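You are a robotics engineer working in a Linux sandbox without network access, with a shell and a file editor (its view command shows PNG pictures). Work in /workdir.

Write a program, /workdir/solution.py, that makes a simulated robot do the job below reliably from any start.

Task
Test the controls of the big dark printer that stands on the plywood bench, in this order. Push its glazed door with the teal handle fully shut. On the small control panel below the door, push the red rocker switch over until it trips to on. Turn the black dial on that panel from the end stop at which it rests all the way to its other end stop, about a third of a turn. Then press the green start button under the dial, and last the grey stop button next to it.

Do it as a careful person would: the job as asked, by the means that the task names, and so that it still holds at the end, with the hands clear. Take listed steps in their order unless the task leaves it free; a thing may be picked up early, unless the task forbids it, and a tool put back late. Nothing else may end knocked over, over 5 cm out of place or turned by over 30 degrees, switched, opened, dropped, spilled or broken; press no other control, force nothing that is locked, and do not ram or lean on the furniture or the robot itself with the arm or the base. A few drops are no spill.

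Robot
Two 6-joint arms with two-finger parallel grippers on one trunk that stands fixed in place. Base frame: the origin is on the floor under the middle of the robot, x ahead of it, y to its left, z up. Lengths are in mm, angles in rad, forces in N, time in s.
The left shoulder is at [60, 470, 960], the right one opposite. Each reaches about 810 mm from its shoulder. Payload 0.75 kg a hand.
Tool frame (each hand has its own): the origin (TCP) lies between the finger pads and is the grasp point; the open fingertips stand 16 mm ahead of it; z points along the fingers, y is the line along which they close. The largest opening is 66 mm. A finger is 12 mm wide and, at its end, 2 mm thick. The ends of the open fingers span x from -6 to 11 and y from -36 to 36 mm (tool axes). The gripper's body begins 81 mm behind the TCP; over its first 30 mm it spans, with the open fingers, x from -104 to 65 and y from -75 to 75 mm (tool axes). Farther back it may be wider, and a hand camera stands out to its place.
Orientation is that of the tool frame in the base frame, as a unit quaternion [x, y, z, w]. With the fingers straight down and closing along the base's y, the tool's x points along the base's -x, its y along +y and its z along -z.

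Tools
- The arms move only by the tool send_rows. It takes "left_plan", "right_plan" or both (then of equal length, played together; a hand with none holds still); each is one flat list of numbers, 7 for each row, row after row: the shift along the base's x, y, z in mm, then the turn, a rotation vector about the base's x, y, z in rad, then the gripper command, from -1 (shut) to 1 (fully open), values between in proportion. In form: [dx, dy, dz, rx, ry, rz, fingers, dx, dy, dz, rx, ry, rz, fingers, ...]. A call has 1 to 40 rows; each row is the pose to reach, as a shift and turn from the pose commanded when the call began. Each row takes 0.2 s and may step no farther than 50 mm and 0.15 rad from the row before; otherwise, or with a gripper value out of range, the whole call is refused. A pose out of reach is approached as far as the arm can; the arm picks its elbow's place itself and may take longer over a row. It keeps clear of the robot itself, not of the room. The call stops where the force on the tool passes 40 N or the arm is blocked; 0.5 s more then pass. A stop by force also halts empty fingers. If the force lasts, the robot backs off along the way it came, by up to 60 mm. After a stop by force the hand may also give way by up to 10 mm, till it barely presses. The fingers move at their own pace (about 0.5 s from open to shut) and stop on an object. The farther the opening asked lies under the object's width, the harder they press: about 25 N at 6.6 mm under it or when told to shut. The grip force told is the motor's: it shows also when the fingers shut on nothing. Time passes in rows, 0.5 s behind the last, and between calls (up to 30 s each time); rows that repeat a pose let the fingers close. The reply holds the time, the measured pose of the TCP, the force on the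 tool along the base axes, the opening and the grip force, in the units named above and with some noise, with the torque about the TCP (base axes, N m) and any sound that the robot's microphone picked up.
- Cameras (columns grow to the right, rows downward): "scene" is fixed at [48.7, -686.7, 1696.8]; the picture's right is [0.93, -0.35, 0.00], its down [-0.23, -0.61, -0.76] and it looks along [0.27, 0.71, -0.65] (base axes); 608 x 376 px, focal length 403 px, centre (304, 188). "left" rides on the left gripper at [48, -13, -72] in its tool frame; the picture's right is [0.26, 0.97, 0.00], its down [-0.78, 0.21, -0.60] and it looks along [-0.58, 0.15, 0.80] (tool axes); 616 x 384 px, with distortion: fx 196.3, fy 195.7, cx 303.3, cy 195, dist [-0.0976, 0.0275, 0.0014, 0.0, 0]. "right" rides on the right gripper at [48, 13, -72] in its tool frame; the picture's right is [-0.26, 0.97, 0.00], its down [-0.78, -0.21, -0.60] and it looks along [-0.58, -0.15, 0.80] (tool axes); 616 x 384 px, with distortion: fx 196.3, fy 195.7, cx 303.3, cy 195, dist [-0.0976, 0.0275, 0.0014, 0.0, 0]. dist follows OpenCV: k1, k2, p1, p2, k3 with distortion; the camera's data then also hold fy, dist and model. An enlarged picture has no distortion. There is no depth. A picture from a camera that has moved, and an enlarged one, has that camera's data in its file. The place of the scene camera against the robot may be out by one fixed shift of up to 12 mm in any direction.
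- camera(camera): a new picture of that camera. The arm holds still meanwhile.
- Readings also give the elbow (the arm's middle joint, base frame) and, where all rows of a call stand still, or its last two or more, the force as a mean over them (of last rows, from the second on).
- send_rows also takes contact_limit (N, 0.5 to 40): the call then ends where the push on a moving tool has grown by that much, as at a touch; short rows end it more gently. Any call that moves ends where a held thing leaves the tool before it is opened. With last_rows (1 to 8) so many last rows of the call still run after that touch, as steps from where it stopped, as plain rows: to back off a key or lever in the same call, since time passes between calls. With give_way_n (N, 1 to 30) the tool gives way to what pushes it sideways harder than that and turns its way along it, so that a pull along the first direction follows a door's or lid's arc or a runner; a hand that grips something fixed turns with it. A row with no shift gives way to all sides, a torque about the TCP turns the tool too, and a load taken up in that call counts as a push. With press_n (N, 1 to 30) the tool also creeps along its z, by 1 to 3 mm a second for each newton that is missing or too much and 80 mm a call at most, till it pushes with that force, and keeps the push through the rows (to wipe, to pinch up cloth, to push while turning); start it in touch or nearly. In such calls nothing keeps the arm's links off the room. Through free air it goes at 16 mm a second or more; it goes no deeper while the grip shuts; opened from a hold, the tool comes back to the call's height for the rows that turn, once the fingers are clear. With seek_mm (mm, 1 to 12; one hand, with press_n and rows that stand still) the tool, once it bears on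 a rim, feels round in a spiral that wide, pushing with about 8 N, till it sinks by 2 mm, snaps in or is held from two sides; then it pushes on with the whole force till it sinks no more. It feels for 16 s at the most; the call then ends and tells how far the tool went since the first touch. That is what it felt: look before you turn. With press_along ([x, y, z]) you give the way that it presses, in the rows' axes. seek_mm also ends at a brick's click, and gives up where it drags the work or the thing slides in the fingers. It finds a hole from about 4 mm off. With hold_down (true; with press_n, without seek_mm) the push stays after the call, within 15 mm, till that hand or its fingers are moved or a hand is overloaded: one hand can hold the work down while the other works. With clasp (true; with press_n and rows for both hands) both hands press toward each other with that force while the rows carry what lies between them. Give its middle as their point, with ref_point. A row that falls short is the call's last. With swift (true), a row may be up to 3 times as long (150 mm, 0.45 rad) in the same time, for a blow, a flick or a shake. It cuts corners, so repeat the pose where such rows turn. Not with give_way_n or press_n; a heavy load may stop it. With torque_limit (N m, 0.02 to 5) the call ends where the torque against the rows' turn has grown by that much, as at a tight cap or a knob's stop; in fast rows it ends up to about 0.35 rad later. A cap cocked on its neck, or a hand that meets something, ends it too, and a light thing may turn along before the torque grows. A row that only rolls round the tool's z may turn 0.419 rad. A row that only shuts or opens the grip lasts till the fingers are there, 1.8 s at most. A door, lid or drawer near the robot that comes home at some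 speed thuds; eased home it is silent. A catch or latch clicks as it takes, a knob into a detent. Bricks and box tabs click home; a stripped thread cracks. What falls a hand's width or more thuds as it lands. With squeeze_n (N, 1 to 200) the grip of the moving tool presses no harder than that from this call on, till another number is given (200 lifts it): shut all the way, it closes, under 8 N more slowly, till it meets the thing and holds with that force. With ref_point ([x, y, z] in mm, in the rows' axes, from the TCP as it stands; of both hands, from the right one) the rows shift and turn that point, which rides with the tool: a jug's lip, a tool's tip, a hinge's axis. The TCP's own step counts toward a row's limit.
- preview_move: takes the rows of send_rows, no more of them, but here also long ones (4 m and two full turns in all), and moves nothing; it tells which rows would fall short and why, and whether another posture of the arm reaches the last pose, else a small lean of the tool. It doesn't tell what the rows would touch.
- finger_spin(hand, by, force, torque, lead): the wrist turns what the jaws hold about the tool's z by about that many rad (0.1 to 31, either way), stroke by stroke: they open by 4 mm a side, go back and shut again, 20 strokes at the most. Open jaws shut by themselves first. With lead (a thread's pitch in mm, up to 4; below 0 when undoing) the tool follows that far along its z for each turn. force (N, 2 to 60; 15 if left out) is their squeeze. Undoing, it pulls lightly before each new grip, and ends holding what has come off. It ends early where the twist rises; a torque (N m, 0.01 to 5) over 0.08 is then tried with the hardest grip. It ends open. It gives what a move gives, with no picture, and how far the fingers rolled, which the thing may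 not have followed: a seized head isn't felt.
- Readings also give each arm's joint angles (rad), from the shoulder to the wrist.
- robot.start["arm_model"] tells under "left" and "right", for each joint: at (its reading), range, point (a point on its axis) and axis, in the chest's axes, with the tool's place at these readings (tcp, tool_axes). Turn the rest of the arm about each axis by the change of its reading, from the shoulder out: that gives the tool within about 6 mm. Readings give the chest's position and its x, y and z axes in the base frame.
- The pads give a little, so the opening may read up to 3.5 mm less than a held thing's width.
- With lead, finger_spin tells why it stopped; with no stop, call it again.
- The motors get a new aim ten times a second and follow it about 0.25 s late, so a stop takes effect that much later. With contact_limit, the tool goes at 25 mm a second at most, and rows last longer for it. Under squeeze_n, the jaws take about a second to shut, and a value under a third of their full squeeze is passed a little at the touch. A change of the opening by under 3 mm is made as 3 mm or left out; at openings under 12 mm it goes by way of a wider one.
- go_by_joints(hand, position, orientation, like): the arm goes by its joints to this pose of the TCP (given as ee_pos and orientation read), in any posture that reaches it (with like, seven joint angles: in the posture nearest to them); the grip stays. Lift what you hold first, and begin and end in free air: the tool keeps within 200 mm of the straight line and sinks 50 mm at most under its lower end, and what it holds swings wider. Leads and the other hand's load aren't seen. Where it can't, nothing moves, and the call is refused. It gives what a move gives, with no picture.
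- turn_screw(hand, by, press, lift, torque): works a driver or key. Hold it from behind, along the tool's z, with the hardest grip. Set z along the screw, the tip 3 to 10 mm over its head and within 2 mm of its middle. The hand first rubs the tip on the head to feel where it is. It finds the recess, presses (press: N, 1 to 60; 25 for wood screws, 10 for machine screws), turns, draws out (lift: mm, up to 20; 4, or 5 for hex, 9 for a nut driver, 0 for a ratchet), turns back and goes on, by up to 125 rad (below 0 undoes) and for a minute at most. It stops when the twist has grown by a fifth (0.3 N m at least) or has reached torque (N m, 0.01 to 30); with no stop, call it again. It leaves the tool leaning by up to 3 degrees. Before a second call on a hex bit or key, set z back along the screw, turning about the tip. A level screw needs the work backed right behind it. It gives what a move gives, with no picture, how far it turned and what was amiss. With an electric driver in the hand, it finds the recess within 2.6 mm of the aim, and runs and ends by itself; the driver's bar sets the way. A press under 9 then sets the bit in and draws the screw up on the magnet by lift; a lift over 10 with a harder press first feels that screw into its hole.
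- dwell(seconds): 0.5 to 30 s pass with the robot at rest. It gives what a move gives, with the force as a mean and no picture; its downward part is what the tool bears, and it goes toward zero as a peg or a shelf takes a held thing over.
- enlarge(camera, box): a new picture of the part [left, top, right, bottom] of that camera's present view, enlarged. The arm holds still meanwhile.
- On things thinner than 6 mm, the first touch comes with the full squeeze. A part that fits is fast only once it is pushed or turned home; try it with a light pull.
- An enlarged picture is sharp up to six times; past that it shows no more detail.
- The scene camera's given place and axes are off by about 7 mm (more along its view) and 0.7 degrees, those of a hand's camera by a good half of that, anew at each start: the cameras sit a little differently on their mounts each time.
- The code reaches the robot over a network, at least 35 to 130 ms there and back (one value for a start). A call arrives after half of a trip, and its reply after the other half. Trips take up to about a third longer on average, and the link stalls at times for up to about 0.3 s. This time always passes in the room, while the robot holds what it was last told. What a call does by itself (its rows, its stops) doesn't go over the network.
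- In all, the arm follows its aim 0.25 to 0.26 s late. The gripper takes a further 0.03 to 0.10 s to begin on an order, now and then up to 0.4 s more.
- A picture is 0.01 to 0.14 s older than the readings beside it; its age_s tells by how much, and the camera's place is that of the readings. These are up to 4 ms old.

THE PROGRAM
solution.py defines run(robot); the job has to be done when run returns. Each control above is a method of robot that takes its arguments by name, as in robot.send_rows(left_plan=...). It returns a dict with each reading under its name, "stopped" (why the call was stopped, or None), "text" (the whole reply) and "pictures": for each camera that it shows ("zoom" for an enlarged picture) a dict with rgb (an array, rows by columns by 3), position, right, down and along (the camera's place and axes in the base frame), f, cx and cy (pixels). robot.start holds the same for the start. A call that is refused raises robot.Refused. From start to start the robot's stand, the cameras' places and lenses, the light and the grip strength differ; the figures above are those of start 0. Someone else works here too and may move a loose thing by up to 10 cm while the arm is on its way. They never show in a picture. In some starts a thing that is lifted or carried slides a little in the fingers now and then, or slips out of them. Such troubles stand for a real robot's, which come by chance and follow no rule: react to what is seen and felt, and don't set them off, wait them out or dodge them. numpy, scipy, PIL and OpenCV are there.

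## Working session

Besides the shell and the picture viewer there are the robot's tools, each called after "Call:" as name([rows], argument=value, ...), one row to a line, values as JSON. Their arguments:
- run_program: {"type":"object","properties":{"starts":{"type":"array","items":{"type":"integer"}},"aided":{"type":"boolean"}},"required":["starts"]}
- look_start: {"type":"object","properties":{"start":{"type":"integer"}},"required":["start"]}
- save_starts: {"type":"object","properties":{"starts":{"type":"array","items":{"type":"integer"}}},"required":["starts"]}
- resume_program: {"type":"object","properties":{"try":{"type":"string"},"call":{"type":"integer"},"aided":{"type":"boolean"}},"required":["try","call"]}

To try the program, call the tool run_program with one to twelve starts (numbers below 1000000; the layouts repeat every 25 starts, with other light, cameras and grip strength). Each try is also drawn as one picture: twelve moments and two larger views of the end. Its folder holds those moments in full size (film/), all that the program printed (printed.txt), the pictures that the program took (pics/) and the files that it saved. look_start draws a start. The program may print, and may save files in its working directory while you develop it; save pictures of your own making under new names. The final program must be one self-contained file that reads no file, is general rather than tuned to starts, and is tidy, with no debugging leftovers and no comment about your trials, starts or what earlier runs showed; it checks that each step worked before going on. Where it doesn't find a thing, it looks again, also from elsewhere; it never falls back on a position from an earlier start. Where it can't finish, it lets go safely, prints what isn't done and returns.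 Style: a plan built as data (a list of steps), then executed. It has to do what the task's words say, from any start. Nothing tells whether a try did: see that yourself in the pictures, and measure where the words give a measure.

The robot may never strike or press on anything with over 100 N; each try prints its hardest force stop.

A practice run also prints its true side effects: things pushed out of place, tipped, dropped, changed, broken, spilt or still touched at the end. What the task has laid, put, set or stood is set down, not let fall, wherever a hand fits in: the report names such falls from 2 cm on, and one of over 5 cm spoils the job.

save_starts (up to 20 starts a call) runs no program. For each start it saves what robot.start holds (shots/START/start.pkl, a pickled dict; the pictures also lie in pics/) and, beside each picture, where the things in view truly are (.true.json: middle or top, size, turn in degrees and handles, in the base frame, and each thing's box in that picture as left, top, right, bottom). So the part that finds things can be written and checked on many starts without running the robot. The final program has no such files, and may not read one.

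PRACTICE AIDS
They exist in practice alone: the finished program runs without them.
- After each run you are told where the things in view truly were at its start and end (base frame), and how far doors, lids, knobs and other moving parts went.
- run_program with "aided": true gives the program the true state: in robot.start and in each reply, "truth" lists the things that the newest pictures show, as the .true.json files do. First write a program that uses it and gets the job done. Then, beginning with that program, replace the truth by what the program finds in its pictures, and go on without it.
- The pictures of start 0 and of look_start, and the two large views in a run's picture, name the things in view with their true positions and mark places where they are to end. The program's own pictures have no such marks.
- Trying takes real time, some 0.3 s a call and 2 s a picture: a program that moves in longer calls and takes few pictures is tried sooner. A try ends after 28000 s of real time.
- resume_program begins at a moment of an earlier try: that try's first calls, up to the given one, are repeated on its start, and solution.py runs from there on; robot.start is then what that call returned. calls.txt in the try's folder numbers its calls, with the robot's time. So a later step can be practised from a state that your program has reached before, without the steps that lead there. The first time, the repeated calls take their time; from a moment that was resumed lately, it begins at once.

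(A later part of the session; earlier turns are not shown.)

Call:
run_program(starts=[22,23,27,35,19,12])

```text
start 22: the program ran to its end; ended at 174 s after 136 calls; force stops 1, the hardest at 40 N; side effects: none; picture: runs/015_start22/film.png
truly, at the start (base frame, mm): bench printer door middle [489.0, 158.0, 1142.0], turned to 25.0 degrees (shut 0.0, open 120.0); bench printer power switch middle [553.0, 116.0, 832.0], turned to -12.0 degrees (shut -12.0, open 12.0); bench printer file dial middle [551.0, 4.0, 846.0], turned to -60.0 degrees (shut -60.0, open 60.0); bench printer start button middle [552.0, 14.0, 820.0], slid to -0.0 (shut 0.0, open 2.0); bench printer stop button middle [552.0, -7.0, 820.0], slid to -0.0 (shut 0.0, open 2.0); lower left cabinet door middle [540.0, -568.0, 1094.0], turned to 0.0 degrees (shut 0.0, open 112.0); printer two door middle [590.0, -541.0, 1095.0], turned to 0.0 degrees (shut 0.0, open 88.0)
truly, at the end (base frame, mm): bench printer door middle [580.0, 139.0, 1142.0], turned to 0.0 degrees (shut 0.0, open 120.0); bench printer power switch middle [554.0, 116.0, 834.0], turned to 12.0 degrees (shut -12.0, open 12.0); bench printer file dial middle [551.0, 4.0, 846.0], turned to 60.0 degrees (shut -60.0, open 60.0); bench printer start button middle [552.0, 14.0, 820.0], slid to -0.0 (shut 0.0, open 2.0); bench printer stop button middle [552.0, -7.0, 820.0], slid to -0.0 (shut 0.0, open 2.0); lower left cabinet door middle [540.0, -568.0, 1094.0], turned to 0.0 degrees (shut 0.0, open 112.0); printer two door middle [590.0, -541.0, 1095.0], turned to 0.0 degrees (shut 0.0, open 88.0); memory stick middle [572.0, -46.0, 851.0], turned 90.0 degrees
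truly, parts that move: bench printer door turns from 0 (shut) to 120 (open) degrees: 25 at the start, 0 to 25 on the way, 0 at the end; bench printer power switch turns from -12 (shut) to 12 (open) degrees: -12 at the start, -12 to 12 on the way, 12 at the end; bench printer file dial turns from -60 (shut) to 60 (open) degrees: -60 at the start, -60 to 60 on the way, 60 at the end; bench printer start button slides from 0 (shut) to 2 (open) mm: -0 at the start, -0 to 2 on the way, -0 at the end; bench printer stop button slides from 0 (shut) to 2 (open) mm: -0 at the start, -0 to 2 on the way, -0 at the end; lower left cabinet door turns from 0 (shut) to 112 (open) degrees: 0 at the start, 0 to 0 on the way, 0 at the end; printer two door turns from 0 (shut) to 88 (open) degrees: 0 at the start, 0 to 0 on the way, 0 at the end; bench printer print head slides from -280 (shut) to 15 (open) mm: 0 at the start, 0 to 0 on the way, 0 at the end
All steps are done.

start 23: the program ran to its end; ended at 164 s after 129 calls; force stops 0; side effects: none; picture: runs/015_start23/film.png
truly, at the start (base frame, mm): bench printer door middle [489.0, 158.0, 1142.0], turned to 25.0 degrees (shut 0.0, open 120.0); bench printer file dial middle [551.0, 4.0, 846.0], turned to -60.0 degrees (shut -60.0, open 60.0); bench printer start button middle [552.0, 14.0, 820.0], slid to -0.0 (shut 0.0, open 2.0); bench printer stop button middle [552.0, -7.0, 820.0], slid to -0.0 (shut 0.0, open 2.0); lower left cabinet door middle [540.0, -568.0, 1094.0], turned to 0.0 degrees (shut 0.0, open 112.0); printer two door middle [590.0, -541.0, 1095.0], turned to 0.0 degrees (shut 0.0, open 88.0)
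truly, at the end (base frame, mm): bench printer door middle [580.0, 139.0, 1142.0], turned to -0.0 degrees (shut 0.0, open 120.0); bench printer power switch middle [554.0, 116.0, 834.0], turned to 12.0 degrees (shut -12.0, open 12.0); bench printer file dial middle [551.0, 4.0, 846.0], turned to 60.0 degrees (shut -60.0, open 60.0); bench printer start button middle [552.0, 14.0, 820.0], slid to -0.0 (shut 0.0, open 2.0); bench printer stop button middle [552.0, -7.0, 820.0], slid to -0.0 (shut 0.0, open 2.0); lower left cabinet door middle [540.0, -568.0, 1094.0], turned to 0.0 degrees (shut 0.0, open 112.0); printer two door middle [590.0, -541.0, 1095.0], turned to 0.0 degrees (shut 0.0, open 88.0); memory stick middle [572.0, -46.0, 851.0], turned 90.0 degrees
truly, parts that move: bench printer door turns from 0 (shut) to 120 (open) degrees: 25 at the start, -0 to 25 on the way, -0 at the end; bench printer file dial turns from -60 (shut) to 60 (open) degrees: -60 at the start, -60 to 60 on the way, 60 at the end; bench printer start button slides from 0 (shut) to 2 (open) mm: -0 at the start, -0 to 2 on the way, -0 at the end; bench printer stop button slides from 0 (shut) to 2 (open) mm: -0 at the start, -0 to 2 on the way, -0 at the end; lower left cabinet door turns from 0 (shut) to 112 (open) degrees: 0 at the start, 0 to 0 on the way, 0 at the end; printer two door turns from 0 (shut) to 88 (open) degrees: 0 at the start, 0 to 0 on the way, 0 at the end; bench printer power switch turns from -12 (shut) to 12 (open) degrees: -12 at the start, -12 to 12 on the way, 12 at the end; bench printer print head slides from -280 (shut) to 15 (open) mm: 0 at the start, 0 to 0 on the way, 0 at the end
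All steps are done.

start 27: the program ran to its end; ended at 168 s after 134 calls; force stops 1, the hardest at 40 N; side effects: none; picture: runs/015_start27/film.png
truly, at the start (base frame, mm): bench printer door middle [489.0, 158.0, 1142.0], turned to 25.0 degrees (shut 0.0, open 120.0); bench printer power switch middle [553.0, 116.0, 832.0], turned to -12.0 degrees (shut -12.0, open 12.0); bench printer file dial middle [551.0, 4.0, 846.0], turned to -60.0 degrees (shut -60.0, open 60.0); bench printer start button middle [552.0, 14.0, 820.0], slid to -0.0 (shut 0.0, open 2.0); bench printer stop button middle [552.0, -7.0, 820.0], slid to -0.0 (shut 0.0, open 2.0); lower left cabinet door middle [540.0, -568.0, 1094.0], turned to 0.0 degrees (shut 0.0, open 112.0); printer two door middle [590.0, -541.0, 1095.0], turned to 0.0 degrees (shut 0.0, open 88.0)
truly, at the end (base frame, mm): bench printer door middle [580.0, 139.0, 1142.0], turned to 0.0 degrees (shut 0.0, open 120.0); bench printer power switch middle [554.0, 116.0, 834.0], turned to 12.0 degrees (shut -12.0, open 12.0); bench printer file dial middle [551.0, 4.0, 846.0], turned to 60.0 degrees (shut -60.0, open 60.0); bench printer start button middle [552.0, 14.0, 820.0], slid to -0.0 (shut 0.0, open 2.0); bench printer stop button middle [552.0, -7.0, 820.0], slid to -0.0 (shut 0.0, open 2.0); lower left cabinet door middle [540.0, -568.0, 1094.0], turned to 0.0 degrees (shut 0.0, open 112.0); printer two door middle [590.0, -541.0, 1095.0], turned to 0.0 degrees (shut 0.0, open 88.0); memory stick middle [572.0, -46.0, 851.0], turned 90.0 degrees
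truly, parts that move: bench printer door turns from 0 (shut) to 120 (open) degrees: 25 at the start, 0 to 25 on the way, 0 at the end; bench printer power switch turns from -12 (shut) to 12 (open) degrees: -12 at the start, -12 to 12 on the way, 12 at the end; bench printer file dial turns from -60 (shut) to 60 (open) degrees: -60 at the start, -60 to 60 on the way, 60 at the end; bench printer start button slides from 0 (shut) to 2 (open) mm: -0 at the start, -0 to 2 on the way, -0 at the end; bench printer stop button slides from 0 (shut) to 2 (open) mm: -0 at the start, -0 to 2 on the way, -0 at the end; lower left cabinet door turns from 0 (shut) to 112 (open) degrees: 0 at the start, 0 to 0 on the way, 0 at the end; printer two door turns from 0 (shut) to 88 (open) degrees: 0 at the start, 0 to 0 on the way, 0 at the end; bench printer print head slides from -280 (shut) to 15 (open) mm: 0 at the start, 0 to 0 on the way, 0 at the end
All steps are done.

start 35: the program ran to its end; ended at 179 s after 139 calls; force stops 0; side effects: none; picture: runs/015_start35/film.png
truly, at the start (base frame, mm): bench printer door middle [389.0, 208.0, 1142.0], turned to 25.0 degrees (shut 0.0, open 120.0); bench printer power switch middle [453.0, 166.0, 832.0], turned to -12.0 degrees (shut -12.0, open 12.0); bench printer file dial middle [451.0, 54.0, 846.0], turned to -60.0 degrees (shut -60.0, open 60.0); bench printer start button middle [452.0, 64.0, 820.0], slid to -0.0 (shut 0.0, open 2.0); bench printer stop button middle [452.0, 43.0, 820.0], slid to -0.0 (shut 0.0, open 2.0); lower left cabinet door middle [440.0, -518.0, 1094.0], turned to 0.0 degrees (shut 0.0, open 112.0); printer two door middle [490.0, -491.0, 1095.0], turned to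 0.0 degrees (shut 0.0, open 88.0); printer two print head middle [635.0, -581.0, 1240.0], slid to 0.0 (shut -216.0, open 26.0); bench printer print head middle [590.0, 61.0, 1317.0], slid to 0.0 (shut -280.0, open 15.0); bench printer gantry middle [625.0, 193.0, 1297.0], slid to 0.0 (shut -35.0, open 325.0); printer two heated bed middle [675.0, -473.0, 935.0], slid to -0.0 (shut -54.0, open 214.0)
truly, at the end (base frame, mm): bench printer door middle [480.0, 189.0, 1142.0], turned to -0.0 degrees (shut 0.0, open 120.0); bench printer power switch middle [454.0, 166.0, 834.0], turned to 12.0 degrees (shut -12.0, open 12.0); bench printer file dial middle [451.0, 54.0, 846.0], turned to 57.3 degrees (shut -60.0, open 60.0); bench printer start button middle [452.0, 64.0, 820.0], slid to -0.0 (shut 0.0, open 2.0); bench printer stop button middle [452.0, 43.0, 820.0], slid to -0.0 (shut 0.0, open 2.0); lower left cabinet door middle [440.0, -518.0, 1094.0], turned to 0.0 degrees (shut 0.0, open 112.0); printer two door middle [490.0, -491.0, 1095.0], turned to 0.0 degrees (shut 0.0, open 88.0); memory stick middle [473.0, 4.0, 851.0], turned 90.0 degrees; printer two print head middle [635.0, -581.0, 1240.0], slid to 0.0 (shut -216.0, open 26.0); printer two heated bed middle [675.0, -473.0, 935.0], slid to -0.0 (shut -54.0, open 214.0)
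truly, parts that move: bench printer door turns from 0 (shut) to 120 (open) degrees: 25 at the start, 0 to 25 on the way, -0 at the end; bench printer power switch turns from -12 (shut) to 12 (open) degrees: -12 at the start, -12 to 12 on the way, 12 at the end; bench printer file dial turns from -60 (shut) to 60 (open) degrees: -60 at the start, -60 to 57.4 on the way, 57.3 at the end; bench printer start button slides from 0 (shut) to 2 (open) mm: -0 at the start, -0 to 2 on the way, -0 at the end; bench printer stop button slides from 0 (shut) to 2 (open) mm: -0 at the start, -0 to 2 on the way, -0 at the end; lower left cabinet door turns from 0 (shut) to 112 (open) degrees: 0 at the start, 0 to 0 on the way, 0 at the end; printer two door turns from 0 (shut) to 88 (open) degrees: 0 at the start, 0 to 0 on the way, 0 at the end; printer two print head slides from -216 (shut) to 26 (open) mm: 0 at the start, 0 to 0 on the way, 0 at the end
All steps are done.

start 19: the program ran to its end; ended at 171 s after 142 calls; force stops 0; side effects: none; picture: runs/015_start19/film.png
truly, at the start (base frame, mm): bench printer door middle [389.0, 158.0, 1142.0], turned to 25.0 degrees (shut 0.0, open 120.0); bench printer power switch middle [453.0, 116.0, 832.0], turned to -12.0 degrees (shut -12.0, open 12.0); bench printer file dial middle [451.0, 4.0, 846.0], turned to -60.0 degrees (shut -60.0, open 60.0); bench printer start button middle [452.0, 14.0, 820.0], slid to -0.0 (shut 0.0, open 2.0); bench printer stop button middle [452.0, -7.0, 820.0], slid to -0.0 (shut 0.0, open 2.0); lower left cabinet door middle [440.0, -568.0, 1094.0], turned to 0.0 degrees (shut 0.0, open 112.0); printer two door middle [490.0, -541.0, 1095.0], turned to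 0.0 degrees (shut 0.0, open 88.0); printer two heated bed middle [675.0, -523.0, 935.0], slid to -0.0 (shut -54.0, open 214.0)
truly, at the end (base frame, mm): bench printer door middle [480.0, 139.0, 1142.0], turned to -0.0 degrees (shut 0.0, open 120.0); bench printer power switch middle [454.0, 116.0, 834.0], turned to 12.0 degrees (shut -12.0, open 12.0); bench printer file dial middle [451.0, 4.0, 846.0], turned to 60.0 degrees (shut -60.0, open 60.0); bench printer start button middle [452.0, 14.0, 820.0], slid to -0.0 (shut 0.0, open 2.0); bench printer stop button middle [452.0, -7.0, 820.0], slid to -0.0 (shut 0.0, open 2.0); lower left cabinet door middle [440.0, -568.0, 1094.0], turned to 0.0 degrees (shut 0.0, open 112.0); printer two door middle [490.0, -541.0, 1095.0], turned to 0.0 degrees (shut 0.0, open 88.0); memory stick middle [473.0, -46.0, 851.0], turned 90.0 degrees; printer two heated bed middle [675.0, -523.0, 935.0], slid to -0.0 (shut -54.0, open 214.0)
truly, parts that move: bench printer door turns from 0 (shut) to 120 (open) degrees: 25 at the start, -0 to 25 on the way, -0 at the end; bench printer power switch turns from -12 (shut) to 12 (open) degrees: -12 at the start, -12 to 12 on the way, 12 at the end; bench printer file dial turns from -60 (shut) to 60 (open) degrees: -60 at the start, -60 to 60 on the way, 60 at the end; bench printer start button slides from 0 (shut) to 2 (open) mm: -0 at the start, -0 to 2 on the way, -0 at the end; bench printer stop button slides from 0 (shut) to 2 (open) mm: -0 at the start, -0 to 2 on the way, -0 at the end; lower left cabinet door turns from 0 (shut) to 112 (open) degrees: 0 at the start, 0 to 0 on the way, 0 at the end; printer two door turns from 0 (shut) to 88 (open) degrees: 0 at the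 start, 0 to 0 on the way, 0 at the end; printer two heated bed slides from -54 (shut) to 214 (open) mm: -0 at the start, -0 to -0 on the way, -0 at the end
All steps are done.

start 12: the program ran to its end; ended at 181 s after 141 calls; force stops 0; side effects: none; picture: runs/015_start12/film.png
truly, at the start (base frame, mm): bench printer door middle [439.0, 258.0, 1142.0], turned to 25.0 degrees (shut 0.0, open 120.0); bench printer power switch middle [503.0, 216.0, 832.0], turned to -12.0 degrees (shut -12.0, open 12.0); bench printer file dial middle [501.0, 104.0, 846.0], turned to -60.0 degrees (shut -60.0, open 60.0); bench printer start button middle [502.0, 114.0, 820.0], slid to -0.0 (shut 0.0, open 2.0); bench printer stop button middle [502.0, 93.0, 820.0], slid to -0.0 (shut 0.0, open 2.0); lower left cabinet door middle [490.0, -468.0, 1094.0], turned to 0.0 degrees (shut 0.0, open 112.0); printer two door middle [540.0, -441.0, 1095.0], turned to 0.0 degrees (shut 0.0, open 88.0)
truly, at the end (base frame, mm): bench printer door middle [530.0, 239.0, 1142.0], turned to -0.0 degrees (shut 0.0, open 120.0); bench printer power switch middle [504.0, 216.0, 834.0], turned to 12.0 degrees (shut -12.0, open 12.0); bench printer file dial middle [501.0, 104.0, 846.0], turned to 60.0 degrees (shut -60.0, open 60.0); bench printer start button middle [502.0, 114.0, 820.0], slid to -0.0 (shut 0.0, open 2.0); bench printer stop button middle [502.0, 93.0, 820.0], slid to -0.0 (shut 0.0, open 2.0); lower left cabinet door middle [490.0, -468.0, 1094.0], turned to 0.0 degrees (shut 0.0, open 112.0); printer two door middle [540.0, -441.0, 1095.0], turned to 0.0 degrees (shut 0.0, open 88.0); memory stick middle [523.0, 54.0, 851.0], turned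 90.0 degrees
truly, parts that move: bench printer door turns from 0 (shut) to 120 (open) degrees: 25 at the start, 0 to 25 on the way, -0 at the end; bench printer power switch turns from -12 (shut) to 12 (open) degrees: -12 at the start, -12 to 12 on the way, 12 at the end; bench printer file dial turns from -60 (shut) to 60 (open) degrees: -60 at the start, -60 to 60 on the way, 60 at the end; bench printer start button slides from 0 (shut) to 2 (open) mm: -0 at the start, -0 to 2 on the way, -0 at the end; bench printer stop button slides from 0 (shut) to 2 (open) mm: -0 at the start, -0 to 2 on the way, -0 at the end; lower left cabinet door turns from 0 (shut) to 112 (open) degrees: 0 at the start, 0 to 0 on the way, 0 at the end; printer two door turns from 0 (shut) to 88 (open) degrees: 0 at the start, 0 to 0 on the way, 0 at the end; printer two print head slides from -216 (shut) to 26 (open) mm: 0 at the start, 0 to 0 on the way, 0 at the end
All steps are done.
```

```bash
cd /workdir && for s in 35 19 12 22 23 27; do echo == $s; awk '/STEP turn the dial/,/STEP press the start/' runs/015_start$s/debug.txt | tail -n +6 | cut -c1-250; done
```

```text
== 35
  #79 t 103.5 x 429 tip [-2.3  0.5 18.6] Fp [-13.9   3.8   9. ] Tz -0.08 w 35.0 0.0 j6 0.492  
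  #80 t 104.6 x 434 tip [-3.  -0.2 13.8] Fp [-12.8   4.4   9.3] Tz -0.08 w 35.0 0.0 j6 0.49  
  #81 t 105.7 x 440 tip [-3.4  0.4  7.6] Fp [-13.3   4.    9. ] Tz -0.01 w 35.0 0.1 j6 0.489  
  #82 t 106.8 x 440 tip [-3.5  0.1  7.3] Fp [ 2.1 -1.4 -2. ] Tz 0.02 w 35.0 0.1 j6 0.489  
  #83 t 108.4 x 440 tip [-3.2  1.   7.3] Fp [-1.2  0.4 -0.7] Tz 0.08 w 21.3 33.5 j6 0.489  
  #84 t 116.1 x 440 tip [0.3 1.3 7.1] Fp [-1.7  1.3  1.1] Tz 0.11 w 21.6 32.8 j6 -1.644 click, click stopped in row 36 (left hand): the torque grew by the amount asked; the commanded pose is now the measured one
  #85 t 117.7 x 440 tip [0.1 1.6 7.1] Fp [-2.8  1.4 -0.1] Tz -0.03 w 34.7 0.2 j6 -1.642  
  #86 t 118.8 x 442 tip [ 5.7 11.2  8.4] Fp [-7.6 -3.2  2.3] Tz 0.03 w 34.7 0.1 j6 -1.635  
  #87 t 120.2 x 396 tip [ 9.3  9.2 54.9] Fp [15.8 -7.4 -8.4] Tz 0.05 w 34.7 0.1 j6 -1.621  
  #88 t 123.0 x 369 tip [ 9.1  3.7 81.8] Fp [ 7.9 -0.2 -2.3] Tz 0.05 w 0.0 25.8 j6 -0.677  
  #89 t 124.3 x 386 tip [ 7.9 -5.5 60.6] Fp [-11.8   3.4   6.7] Tz -0.08 w 0.0 25.2 j6 -0.677  
  fit True [0.07 0.05 0.01 0.08 0.27 4.6  0.12 0.09 0.06] 111111111
SEEN yaw -0.52 origin [462.73  49.69 847.21] lean [ 1.18  1.79 -0.21] rocker 12.2 dial 57.5
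STEP done; lag [ 2.09 -3.37 -2.84] [-0.09 -0.01 -0.35] slack [-0.47 13.28  7.47] [-1.35 -0.49  0.29]
STEP press the start button
== 19
  #81 t 98.3 x 421 tip [-3.   0.4 19.2] Fp [-14.2   4.    8. ] Tz -0.10 w 34.9 0.0 j6 0.358  
  #82 t 99.3 x 426 tip [-2.6  0.8 13.6] Fp [-14.6   4.5   8.5] Tz -0.08 w 34.9 0.1 j6 0.356  
  #83 t 100.2 x 432 tip [-2.4  2.2  7.7] Fp [-15.5   4.3   9.7] Tz 0.03 w 34.9 0.1 j6 0.34  
  #84 t 101.2 x 432 tip [-2.8  1.4  7.7] Fp [-1.3 -0.2  0.7] Tz -0.05 w 34.9 0.1 j6 0.34  
  #85 t 102.7 x 432 tip [-2.8  1.2  7.6] Fp [ 9.2  0.6 -2.7] Tz -0.08 w 21.2 28.8 j6 0.346  
  #86 t 111.5 x 433 tip [1.7 1.5 6.9] Fp [ 3.2 -0.6  0.2] Tz -0.46 w 22.0 28.3 j6 -2.105 click, click 
  #87 t 113.0 x 432 tip [2.6 1.9 7.6] Fp [-5.9  0.2  1.9] Tz -0.10 w 34.9 0.0 j6 -2.128  
  #88 t 114.0 x 432 tip [1.4 3.4 8.8] Fp [-8.6 -2.9  0.9] Tz 0.04 w 34.9 0.1 j6 -2.143  
  #89 t 115.3 x 386 tip [ 3.3  2.4 56. ] Fp [17.  -7.6 -9.3] Tz 0.09 w 34.9 0.0 j6 -2.124  
  #90 t 118.7 x 358 tip [ 0.7 -9.1 81.3] Fp [ 2.  -0.3 -2.1] Tz 0.01 w 0.0 22.2 j6 -0.817  
  #91 t 119.8 x 375 tip [ -1.2 -15.9  62. ] Fp [-13.6   4.6   7.5] Tz 0.00 w 0.0 21.7 j6 -0.812  
  fit True [0.08 0.1  0.1  0.12 0.2  0.06 0.01 0.02 0.08] 111111111
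SEEN yaw -0.53 origin [454.52  -2.94 842.49] lean [ 2.62 -0.11  0.48] rocker 12.6 dial 60.1
STEP done; lag [ 2.97  5.34 -2.7 ] [-0.69 -0.94  0.06] slack [ 2.03 15.62  6.41] [-1.55 -0.37 -0.02]
STEP press the start button
== 12
  #82 t 104.9 x 475 tip [-3.8  0.1 19.1] Fp [-10.5   4.4  10.3] Tz -0.13 w 35.1 0.1 j6 0.623  
  #83 t 105.9 x 481 tip [-3.3  0.8 12.7] Fp [-9.6  5.1  9.7] Tz -0.16 w 35.1 0.0 j6 0.616  
  #84 t 106.9 x 485 tip [-2.4  0.4  8.2] Fp [-9.5  4.1 10.4] Tz -0.10 w 35.1 0.0 j6 0.611  
  #85 t 107.9 x 485 tip [-1.8  0.6  8.1] Fp [ 7.1 -1.4 -4.5] Tz -0.03 w 35.1 0.0 j6 0.623  
  #86 t 109.5 x 485 tip [-2.   0.4  8.3] Fp [ 6.1  1.4 -4.8] Tz -0.01 w 21.5 23.4 j6 0.625  
  #87 t 120.7 x 486 tip [-2.5 -0.5  7.4] Fp [-2.2 -1.3  2.6] Tz -0.19 w 21.8 22.9 j6 -1.833 click, click 
  #88 t 122.3 x 485 tip [ 0.5 -1.   7.9] Fp [ 4.1 -2.2 -2.9] Tz -0.16 w 34.8 0.0 j6 -1.841  
  #89 t 123.3 x 482 tip [-0.9  3.5 12.4] Fp [ 8.  -3.7 -9.2] Tz 0.11 w 34.8 0.2 j6 -1.827  
  #90 t 124.7 x 435 tip [-0.8  1.7 60.6] Fp [ 11.2  -7.8 -12. ] Tz 0.12 w 34.8 0.0 j6 -1.812  
  #91 t 128.1 x 410 tip [-0.2 -4.  84.9] Fp [ 2.4 -0.6 -3.8] Tz 0.13 w 0.0 18.5 j6 -0.546  
  #92 t 129.3 x 429 tip [ -1.  -14.4  62. ] Fp [-10.1   4.2   9.4] Tz -0.11 w 0.0 17.8 j6 -0.548  
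  fit True [0.03 0.09 0.11 0.04 0.06 0.15 0.02 0.05 0.08] 111111111
SEEN yaw -0.45 origin [508.92  94.49 845.88] lean [ 3.62  1.3  -0.21] rocker 11.6 dial 60.3
STEP done; lag [ 4.61  1.46 -4.57] [-0.66 -1.44 -0.49] slack [ 1.2  16.23  9.33] [-1.91 -0.85  0.1 ]
STEP press the start button
== 22
  #78 t 99.0 x 534 tip [-2.1  2.  19.1] Fp [-18.7   3.6  13.8] Tz 0.07 w 35.2 0.1 j6 0.148  
  #79 t 100.0 x 540 tip [-3.1 -0.  12.7] Fp [-19.6   3.6  14.7] Tz 0.03 w 35.2 0.1 j6 0.141  
  #80 t 101.0 x 545 tip [-2.3  0.5  7.9] Fp [-6.9  2.5  7.7] Tz 0.02 w 35.2 0.0 j6 0.129  
  #81 t 102.0 x 544 tip [-3.  -2.4  7.5] Fp [14.5 -3.  -9.5] Tz 0.10 w 35.2 0.0 j6 0.131  
  #82 t 103.5 x 545 tip [-2.3  0.7  7.7] Fp [ 8.7  1.5 -8.2] Tz -0.00 w 21.6 32.9 j6 0.133  
  #83 t 113.1 x 545 tip [0.4 0.1 7.3] Fp [-8.8 -1.4  3.6] Tz -0.23 w 21.6 32.6 j6 -2.318 click, click 
  #84 t 115.5 x 545 tip [0.4 0.3 7.3] Fp [-3.5  0.   1.4] Tz -0.05 w 34.4 0.0 j6 -2.318  
  #85 t 116.5 x 541 tip [-2.5 -3.6 10.2] Fp [-5.7 -5.9  1.9] Tz 0.04 w 34.4 0.1 j6 -2.328  
  #86 t 117.9 x 497 tip [ 1.   0.7 57.6] Fp [ 18.8  -6.4 -13.3] Tz 0.10 w 34.4 0.0 j6 -2.267  
  #87 t 121.1 x 469 tip [ -0.9 -14.3  82. ] Fp [11.8 -6.2 -8.7] Tz -0.02 w 0.0 26.8 j6 -0.96  
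  #88 t 122.3 x 487 tip [ -1.9 -15.3  62.3] Fp [-17.5   4.3  11.4] Tz -0.12 w 0.0 25.7 j6 -0.979  
  fit True [0.4  0.14 0.05 0.07 0.01 0.13 0.16 0.09 0.17] 111111111
SEEN yaw 0.26 origin [567.92  11.25 842.67] lean [-0.2   1.51 -0.8 ] rocker 12.2 dial 60.1
STEP done; lag [ 3.07  7.65 -2.34] [-0.83 -1.18  0.05] slack [ 2.03 19.43  9.47] [-1.79 -0.59  0.03]
STEP press the start button
== 23
  #74 t 92.9 x 531 tip [-3.4  0.4 18. ] Fp [-19.1   3.8  14.6] Tz -0.06 w 35.0 0.1 j6 0.126  
  #75 t 93.9 x 536 tip [-2.6  1.1 13. ] Fp [-20.7   3.7  15.9] Tz -0.02 w 35.0 0.1 j6 0.115  
  #76 t 94.8 x 542 tip [-2.1  1.7  7.2] Fp [-20.1   4.2  15.4] Tz 0.06 w 35.0 0.0 j6 0.101  
  #77 t 95.8 x 542 tip [-2.8  0.6  7.2] Fp [-13.8  -0.1   8.7] Tz -0.00 w 35.0 0.0 j6 0.099  
  #78 t 97.3 x 542 tip [-2.8  0.8  7.2] Fp [-5.6 -0.1  3.3] Tz 0.13 w 21.5 27.3 j6 0.099  
  #79 t 107.3 x 542 tip [2.  0.5 6.3] Fp [-13.6  -2.1   9.7] Tz -0.20 w 21.8 27.2 j6 -2.374 click, click 
  #80 t 110.1 x 542 tip [2.  0.5 6.4] Fp [-2.3 -1.1  0.3] Tz 0.05 w 34.8 0.1 j6 -2.375  
  #81 t 111.0 x 541 tip [ 0.  -0.2  7.8] Fp [-9.3 -3.2  3.9] Tz 0.03 w 34.8 0.0 j6 -2.379  
  #82 t 112.4 x 496 tip [ 3.   1.2 54.5] Fp [ 21.9  -6.2 -14.6] Tz 0.06 w 34.8 0.1 j6 -2.311  
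  #83 t 115.5 x 467 tip [ -0.  -11.1  80.2] Fp [12.9 -4.4 -9.5] Tz 0.10 w 0.0 21.6 j6 -0.977  
  #84 t 116.7 x 485 tip [ -0.5 -16.9  60.6] Fp [-18.1   4.   11.4] Tz -0.08 w 0.0 21.5 j6 -1.004  
  fit True [0.04 0.1  0.04 0.1  0.23 0.11 0.02 0.05 0.04] 111111111
SEEN yaw -0.50 origin [563.98   5.2  846.09] lean [-1.2   0.87 -0.33] rocker 11.9 dial 60.1
STEP done; lag [ 2.11  7.23 -1.24] [-0.66 -1.2  -0.13] slack [ 1.52 21.38  8.84] [-2.03 -0.84 -0.02]
STEP press the start button
== 27
  #78 t 98.1 x 514 tip [-2.3  0.5 20.1] Fp [-20.    3.2  14.4] Tz 0.03 w 35.0 0.1 j6 0.115  
  #79 t 99.0 x 521 tip [-2.2  1.  12.8] Fp [-20.2   3.7  14.1] Tz 0.04 w 35.0 0.1 j6 0.101  
  #80 t 100.0 x 525 tip [-2.6  0.3  8. ] Fp [-17.8   3.6  13.3] Tz 0.04 w 35.0 0.0 j6 0.093  
  #81 t 100.9 x 526 tip [-2.2  1.1  7.8] Fp [ 8.8 -1.8 -4.9] Tz -0.01 w 35.0 0.1 j6 0.103  
  #82 t 102.5 x 526 tip [-2.3  1.   7.8] Fp [ 4.3  0.  -2.7] Tz 0.03 w 21.4 32.8 j6 0.099  
  #83 t 112.0 x 527 tip [-2.   0.8  6.5] Fp [-1.5 -1.   2.7] Tz -0.32 w 21.8 32.5 j6 -2.344 click, click 
  #84 t 113.6 x 526 tip [ 1.3 -0.4  7. ] Fp [-0.7 -0.8  0.1] Tz -0.07 w 34.7 0.0 j6 -2.367  
  #85 t 114.5 x 524 tip [-0.9  2.6  9.6] Fp [-7.9 -3.9  3.5] Tz 0.10 w 34.7 0.1 j6 -2.374  
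  #86 t 115.9 x 479 tip [ 0.1 -0.2 56.4] Fp [ 20.1  -6.9 -13.8] Tz 0.08 w 34.7 0.0 j6 -2.306  
  #87 t 119.4 x 451 tip [ -0.1 -10.   81.6] Fp [10.4 -4.4 -7.2] Tz 0.03 w 0.0 25.6 j6 -1.005  
  #88 t 120.5 x 468 tip [ -2.6 -15.5  62.9] Fp [-17.8   3.2  12.1] Tz -0.10 w 0.0 25.5 j6 -1.005  
  fit True [0.14 0.13 0.03 0.07 0.11 0.05 0.07 0.03 0.13] 111111111
SEEN yaw -1.03 origin [548.86 -13.66 846.9 ] lean [-2.18  1.22  2.46] rocker 12.2 dial 60.4
STEP done; lag [ 3.59  8.05 -3.16] [-0.7  -1.31 -0.08] slack [ 2.3  19.95  8.49] [-1.82 -0.89  0.55]
STEP press the start button
```

```bash
cd /workdir && for s in 22 27 23; do echo == $s; awk '/STEP push the door/,/STEP go down/' runs/015_start$s/debug.txt | cut -c1-200; done; grep -n "force" runs/015_start22/debug.txt runs/015_start27/debug.txt
```

```text
== 22
STEP push the door shut
  #10 t 17.5 p [190.0, 91.6, 1137.8] F [3.4, 12.2, -1.6] w 66.0 0.1 j6 -1.182  
HANDLE (array([ 404.09,   -3.19, 1110.57]), 1477, np.float64(23.25), np.float64(2.4964622296421908))
  #12 t 20.6 p [385.9, 83.0, 1106.7] F [-8.6, 11.7, -1.9] w 0.0 25.7 j6 -1.208  
  #13 t 26.8 p [542.2, 33.7, 1103.6] F [-13.2, 12.7, -0.9] w 0.0 25.9 j6 -1.463  
  #14 t 27.8 p [544.4, 34.6, 1104.0] F [-11.9, 11.3, -0.3] w 0.0 26.3 j6 -1.47  
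  #15 t 28.8 p [546.4, 36.2, 1103.1] F [-12.6, 11.3, 0.3] w 0.0 25.6 j6 -1.47  
  #16 t 29.7 p [548.6, 37.4, 1103.0] F [-11.3, 10.6, -0.5] w 0.0 25.7 j6 -1.47  
  #17 t 30.7 p [550.3, 38.6, 1103.3] F [-10.4, 8.0, 0.8] w 0.0 26.1 j6 -1.47  
  #18 t 31.7 p [552.0, 39.4, 1103.4] F [-13.9, 11.9, -0.3] w 0.0 26.1 j6 -1.471  
  #19 t 32.6 p [553.9, 40.8, 1103.3] F [-14.0, 10.8, 0.3] w 0.0 26.7 j6 -1.473  
  #20 t 33.6 p [555.6, 42.3, 1103.4] F [-14.2, 11.4, -0.6] w 0.0 25.9 j6 -1.473  
  #21 t 34.6 p [556.3, 42.4, 1103.6] F [-14.4, 10.8, -0.5] w 0.0 26.1 j6 -1.475  
  #22 t 35.6 p [557.1, 42.2, 1103.5] F [-16.3, 11.5, 0.5] w 0.0 25.5 j6 -1.477  
  #23 t 36.6 p [557.7, 42.1, 1103.4] F [-15.7, 9.8, 1.2] w 0.0 25.5 j6 -1.477  
  #24 t 37.6 p [558.6, 42.3, 1103.5] F [-19.2, 11.5, 0.6] w 0.0 25.9 j6 -1.478  
  #25 t 38.6 p [558.8, 42.2, 1103.4] F [-20.4, 12.4, 1.0] w 0.0 25.7 j6 -1.48  
  #26 t 39.5 p [559.9, 42.3, 1103.4] F [-20.4, 10.8, -0.6] w 0.0 25.9 j6 -1.482  
  #27 t 40.5 p [560.4, 42.3, 1103.4] F [-21.6, 11.6, 1.2] w 0.0 26.1 j6 -1.484  
  #28 t 41.5 p [561.1, 42.3, 1103.5] F [-21.5, 8.8, 2.0] w 0.0 25.8 j6 -1.484  
  #29 t 42.5 p [561.9, 42.3, 1103.4] F [-27.1, 13.6, 1.0] w 0.0 25.9 j6 -1.487  
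  #30 t 43.5 p [562.4, 42.3, 1103.4] F [-26.2, 11.6, 1.5] w 0.0 25.8 j6 -1.489  
  #31 t 44.5 p [563.3, 42.3, 1103.5] F [-24.2, 10.2, 2.0] w 0.0 26.0 j6 -1.491  
  #32 t 45.5 p [565.1, 42.4, 1103.2] F [-24.4, 9.2, 0.8] w 0.0 25.8 j6 -1.497  
  #33 t 46.5 p [566.0, 42.7, 1103.3] F [-22.1, 5.5, 1.8] w 0.0 25.7 j6 -1.499  
  #34 t 47.4 p [566.8, 42.6, 1103.4] F [-23.2, 6.5, 1.9] w 0.0 25.4 j6 -1.503  
  #35 t 48.4 p [567.6, 42.6, 1103.5] F [-21.1, 3.2, 2.7] w 0.0 25.8 j6 -1.504 click 
  #36 t 49.4 p [568.9, 42.8, 1103.5] F [-23.0, 4.7, 2.5] w 0.0 25.8 j6 -1.51  
  #37 t 50.4 p [570.1, 42.7, 1103.5] F [-23.2, 3.7, 2.1] w 0.0 25.4 j6 -1.513  
  #38 t 51.4 p [571.3, 42.9, 1103.5] F [-25.9, 6.5, 0.4] w 0.0 26.0 j6 -1.52  
PUSH True
  #39 t 52.5 p [570.8, 43.5, 1099.4] F [-5.9, 4.2, 3.0] w 0.0 26.0 j6 -1.621  
  #40 t 53.9 p [524.6, 68.6, 1092.4] F [14.3, -12.6, -0.6] w 0.0 25.6 j6 -1.377  
STEP done; lag [0. 0. 0.] [0. 0. 0.] slack [0. 0. 0.] [0. 0. 0.]
STEP go down to the panel
== 27
STEP push the door shut
  #10 t 17.7 p [192.3, 45.4, 1144.3] F [2.4, 10.5, -0.7] w 66.0 0.1 j6 -1.237  
HANDLE (array([ 379.93,  -23.91, 1123.22]), 1826, np.float64(23.25), np.float64(11.707704138757082))
  #12 t 20.4 p [366.6, 51.6, 1101.8] F [-4.4, 2.9, -5.4] w 0.0 26.0 j6 -1.234  
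  #13 t 26.5 p [516.5, -11.0, 1110.3] F [-13.1, 15.9, -0.8] w 0.0 25.9 j6 -1.593  
  #14 t 27.5 p [517.8, -10.4, 1110.5] F [-11.0, 11.6, 0.3] w 0.0 26.3 j6 -1.593  
  #15 t 28.4 p [519.9, -9.0, 1110.6] F [-4.9, 5.1, 2.4] w 0.0 26.0 j6 -1.593  
  #16 t 29.4 p [522.6, -7.0, 1110.4] F [-9.5, 9.1, -0.4] w 0.0 25.8 j6 -1.595  
  #17 t 30.3 p [524.1, -5.5, 1110.5] F [-12.6, 13.1, -0.4] w 0.0 25.9 j6 -1.599  
  #18 t 31.3 p [526.1, -4.3, 1110.5] F [-9.2, 8.6, -0.2] w 0.0 26.1 j6 -1.599  
  #19 t 32.2 p [528.1, -3.0, 1110.9] F [-7.5, 6.5, 1.6] w 0.0 26.4 j6 -1.593  
  #20 t 33.2 p [529.1, -2.1, 1110.6] F [-12.9, 14.6, -1.2] w 0.0 25.4 j6 -1.607  
  #21 t 34.2 p [531.1, -1.2, 1111.0] F [-12.8, 13.6, -0.2] w 0.0 26.3 j6 -1.611  
  #22 t 35.1 p [533.0, -0.3, 1111.3] F [-9.2, 8.6, 2.2] w 0.0 25.5 j6 -1.611  
  #23 t 36.1 p [535.2, 0.9, 1111.3] F [-12.9, 13.6, -0.7] w 0.0 26.1 j6 -1.625  
  #24 t 37.0 p [536.6, 1.2, 1111.3] F [-14.7, 13.1, -0.6] w 0.0 25.2 j6 -1.627  
  #25 t 38.0 p [537.1, 1.3, 1111.4] F [-16.4, 14.5, 0.3] w 0.0 25.7 j6 -1.628  
  #26 t 38.9 p [538.3, 1.0, 1111.0] F [-16.9, 14.6, 0.5] w 0.0 25.3 j6 -1.632  
  #27 t 39.9 p [539.2, 1.1, 1111.0] F [-19.0, 13.9, 1.1] w 0.0 25.5 j6 -1.639  
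  #28 t 40.8 p [539.8, 0.9, 1111.1] F [-14.3, 6.9, 2.4] w 0.0 26.3 j6 -1.632  
  #29 t 41.8 p [540.4, 1.2, 1111.0] F [-18.0, 11.6, 1.8] w 0.0 25.8 j6 -1.641  
  #30 t 42.8 p [541.5, 1.3, 1111.0] F [-21.9, 14.7, 1.1] w 0.0 26.1 j6 -1.653  
  #31 t 43.7 p [542.6, 1.2, 1110.9] F [-21.2, 13.7, 1.5] w 0.0 25.7 j6 -1.656  
  #32 t 44.7 p [543.3, 1.2, 1111.0] F [-18.8, 9.7, 2.2] w 0.0 25.2 j6 -1.656  
  #33 t 45.6 p [544.0, 1.5, 1110.7] F [-20.0, 11.5, 1.2] w 0.0 24.8 j6 -1.662  
  #34 t 46.6 p [545.4, 1.8, 1110.7] F [-20.3, 10.6, 1.5] w 0.0 25.7 j6 -1.67  
  #35 t 47.6 p [547.0, 1.6, 1110.8] F [-19.6, 9.7, 1.0] w 0.0 25.7 j6 -1.682  
  #36 t 48.5 p [548.3, 1.7, 1110.9] F [-20.2, 9.1, 2.3] w 0.0 26.2 j6 -1.7 click 
  #37 t 49.5 p [548.9, 2.1, 1110.9] F [-18.1, 6.3, 2.4] w 0.0 25.5 j6 -1.703  
  #38 t 50.4 p [551.0, 2.3, 1110.8] F [-19.1, 5.6, 3.3] w 0.0 25.2 j6 -1.71  
  #39 t 51.4 p [551.4, 2.3, 1110.8] F [-20.7, 7.3, 1.5] w 0.0 26.0 j6 -1.71  
PUSH True
  #40 t 52.5 p [551.0, 2.1, 1108.0] F [2.5, -1.4, 1.7] w 0.0 26.0 j6 -1.803  
  #41 t 53.9 p [505.9, 31.6, 1097.0] F [13.8, -14.7, -2.1] w 0.0 25.8 j6 -1.497  
STEP done; lag [0. 0. 0.] [0. 0. 0.] slack [0. 0. 0.] [0. 0. 0.]
STEP go down to the panel
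== 23
STEP push the door shut
  #10 t 17.3 p [189.5, 80.2, 1138.7] F [4.6, 14.8, -3.6] w 66.0 0.2 j6 -1.187  
HANDLE (array([ 403.19,   -4.07, 1114.54]), 1531, np.float64(22.75), np.float64(3.7306703079975194))
  #12 t 20.3 p [385.1, 77.1, 1107.1] F [-8.4, 13.0, -3.1] w 0.0 19.8 j6 -1.203  
  #13 t 26.5 p [537.6, 26.0, 1104.0] F [-13.7, 14.0, -1.5] w 0.0 19.7 j6 -1.485  
  #14 t 27.4 p [539.4, 25.9, 1104.0] F [-14.1, 13.9, -1.1] w 0.0 19.4 j6 -1.492  
  #15 t 28.4 p [542.1, 26.3, 1103.8] F [-13.9, 13.7, -1.5] w 0.0 19.4 j6 -1.499  
  #16 t 29.3 p [544.9, 28.9, 1103.7] F [-13.4, 13.3, -0.8] w 0.0 20.2 j6 -1.506  
  #17 t 30.3 p [547.4, 29.9, 1104.5] F [-14.7, 12.5, -1.2] w 0.0 19.8 j6 -1.513  
  #18 t 31.2 p [548.4, 30.3, 1104.4] F [-14.9, 12.8, 0.0] w 0.0 19.7 j6 -1.513  
  #19 t 32.2 p [550.3, 31.5, 1104.5] F [-11.8, 9.2, 1.7] w 0.0 19.6 j6 -1.515  
  #20 t 33.1 p [552.5, 32.6, 1103.5] F [-12.5, 11.6, 1.6] w 0.0 19.2 j6 -1.515  
  #21 t 34.1 p [553.1, 32.4, 1103.9] F [-11.9, 8.8, 1.0] w 0.0 19.9 j6 -1.515  
  #22 t 35.0 p [553.6, 32.4, 1103.8] F [-16.4, 11.9, 0.7] w 0.0 19.7 j6 -1.517  
  #23 t 36.0 p [554.3, 32.6, 1103.7] F [-16.6, 10.1, 1.0] w 0.0 19.4 j6 -1.517  
  #24 t 37.0 p [554.9, 32.4, 1103.4] F [-18.7, 11.4, -0.9] w 0.0 19.4 j6 -1.518  
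  #25 t 37.9 p [555.6, 32.5, 1103.8] F [-18.2, 10.0, 1.8] w 0.0 19.8 j6 -1.52  
  #26 t 38.9 p [556.7, 32.5, 1103.6] F [-22.7, 14.2, -0.3] w 0.0 19.0 j6 -1.527  
  #27 t 39.8 p [557.2, 32.5, 1103.5] F [-22.0, 11.6, 1.3] w 0.0 19.5 j6 -1.527  
  #28 t 40.8 p [558.6, 32.5, 1103.8] F [-27.2, 15.4, 0.9] w 0.0 19.6 j6 -1.536  
  #29 t 41.7 p [559.2, 32.5, 1103.3] F [-27.3, 15.1, -0.2] w 0.0 19.4 j6 -1.546  
  #30 t 42.7 p [560.1, 32.4, 1103.4] F [-22.9, 9.4, 2.9] w 0.0 19.0 j6 -1.541  
  #31 t 43.6 p [560.5, 32.6, 1103.1] F [-24.6, 10.9, 0.9] w 0.0 19.2 j6 -1.548  
  #32 t 44.6 p [561.9, 32.6, 1103.2] F [-25.3, 10.5, 0.8] w 0.0 18.7 j6 -1.559  
  #33 t 45.5 p [564.4, 32.5, 1103.5] F [-22.0, 8.8, 1.4] w 0.0 19.1 j6 -1.571 click 
  #34 t 46.7 p [565.9, 32.6, 1103.4] F [-22.3, 6.3, 2.2] w 0.0 19.1 j6 -1.576  
  #35 t 47.7 p [566.5, 32.6, 1103.4] F [-20.7, 4.5, 2.8] w 0.0 19.2 j6 -1.578  
  #36 t 48.6 p [567.4, 32.7, 1103.3] F [-23.7, 6.8, 3.8] w 0.0 18.5 j6 -1.576  
PUSH True
  #37 t 49.8 p [566.5, 33.6, 1098.6] F [-5.6, 6.3, 3.0] w 0.0 19.3 j6 -1.679  
  #38 t 51.1 p [523.2, 58.0, 1088.2] F [15.4, -13.8, -2.3] w 0.0 19.8 j6 -1.4  
STEP done; lag [0. 0. 0.] [0. 0. 0.] slack [0. 0. 0.] [0. 0. 0.]
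STEP go down to the panel
runs/015_start22/debug.txt:151:  #127 t 161.4 x 541 tip [ 12.1 -25.9   3.5] Fp [-8.2  0.3  6.3] Tz 0.07 w 0.0 0.0 j6 -1.091  stopped in row 2 (left hand): the force on the tool passed its limit at 40 N (the readings are from after the 
runs/015_start27/debug.txt:153:  #125 t 156.2 x 522 tip [ 13.3 -24.4   3.4] Fp [ 2.2 -0.  -1.1] Tz 0.09 w 0.2 0.7 j6 -1.131  stopped in row 2 (left hand): the force on the tool passed its limit at 40 N (the readings are from after the 
```

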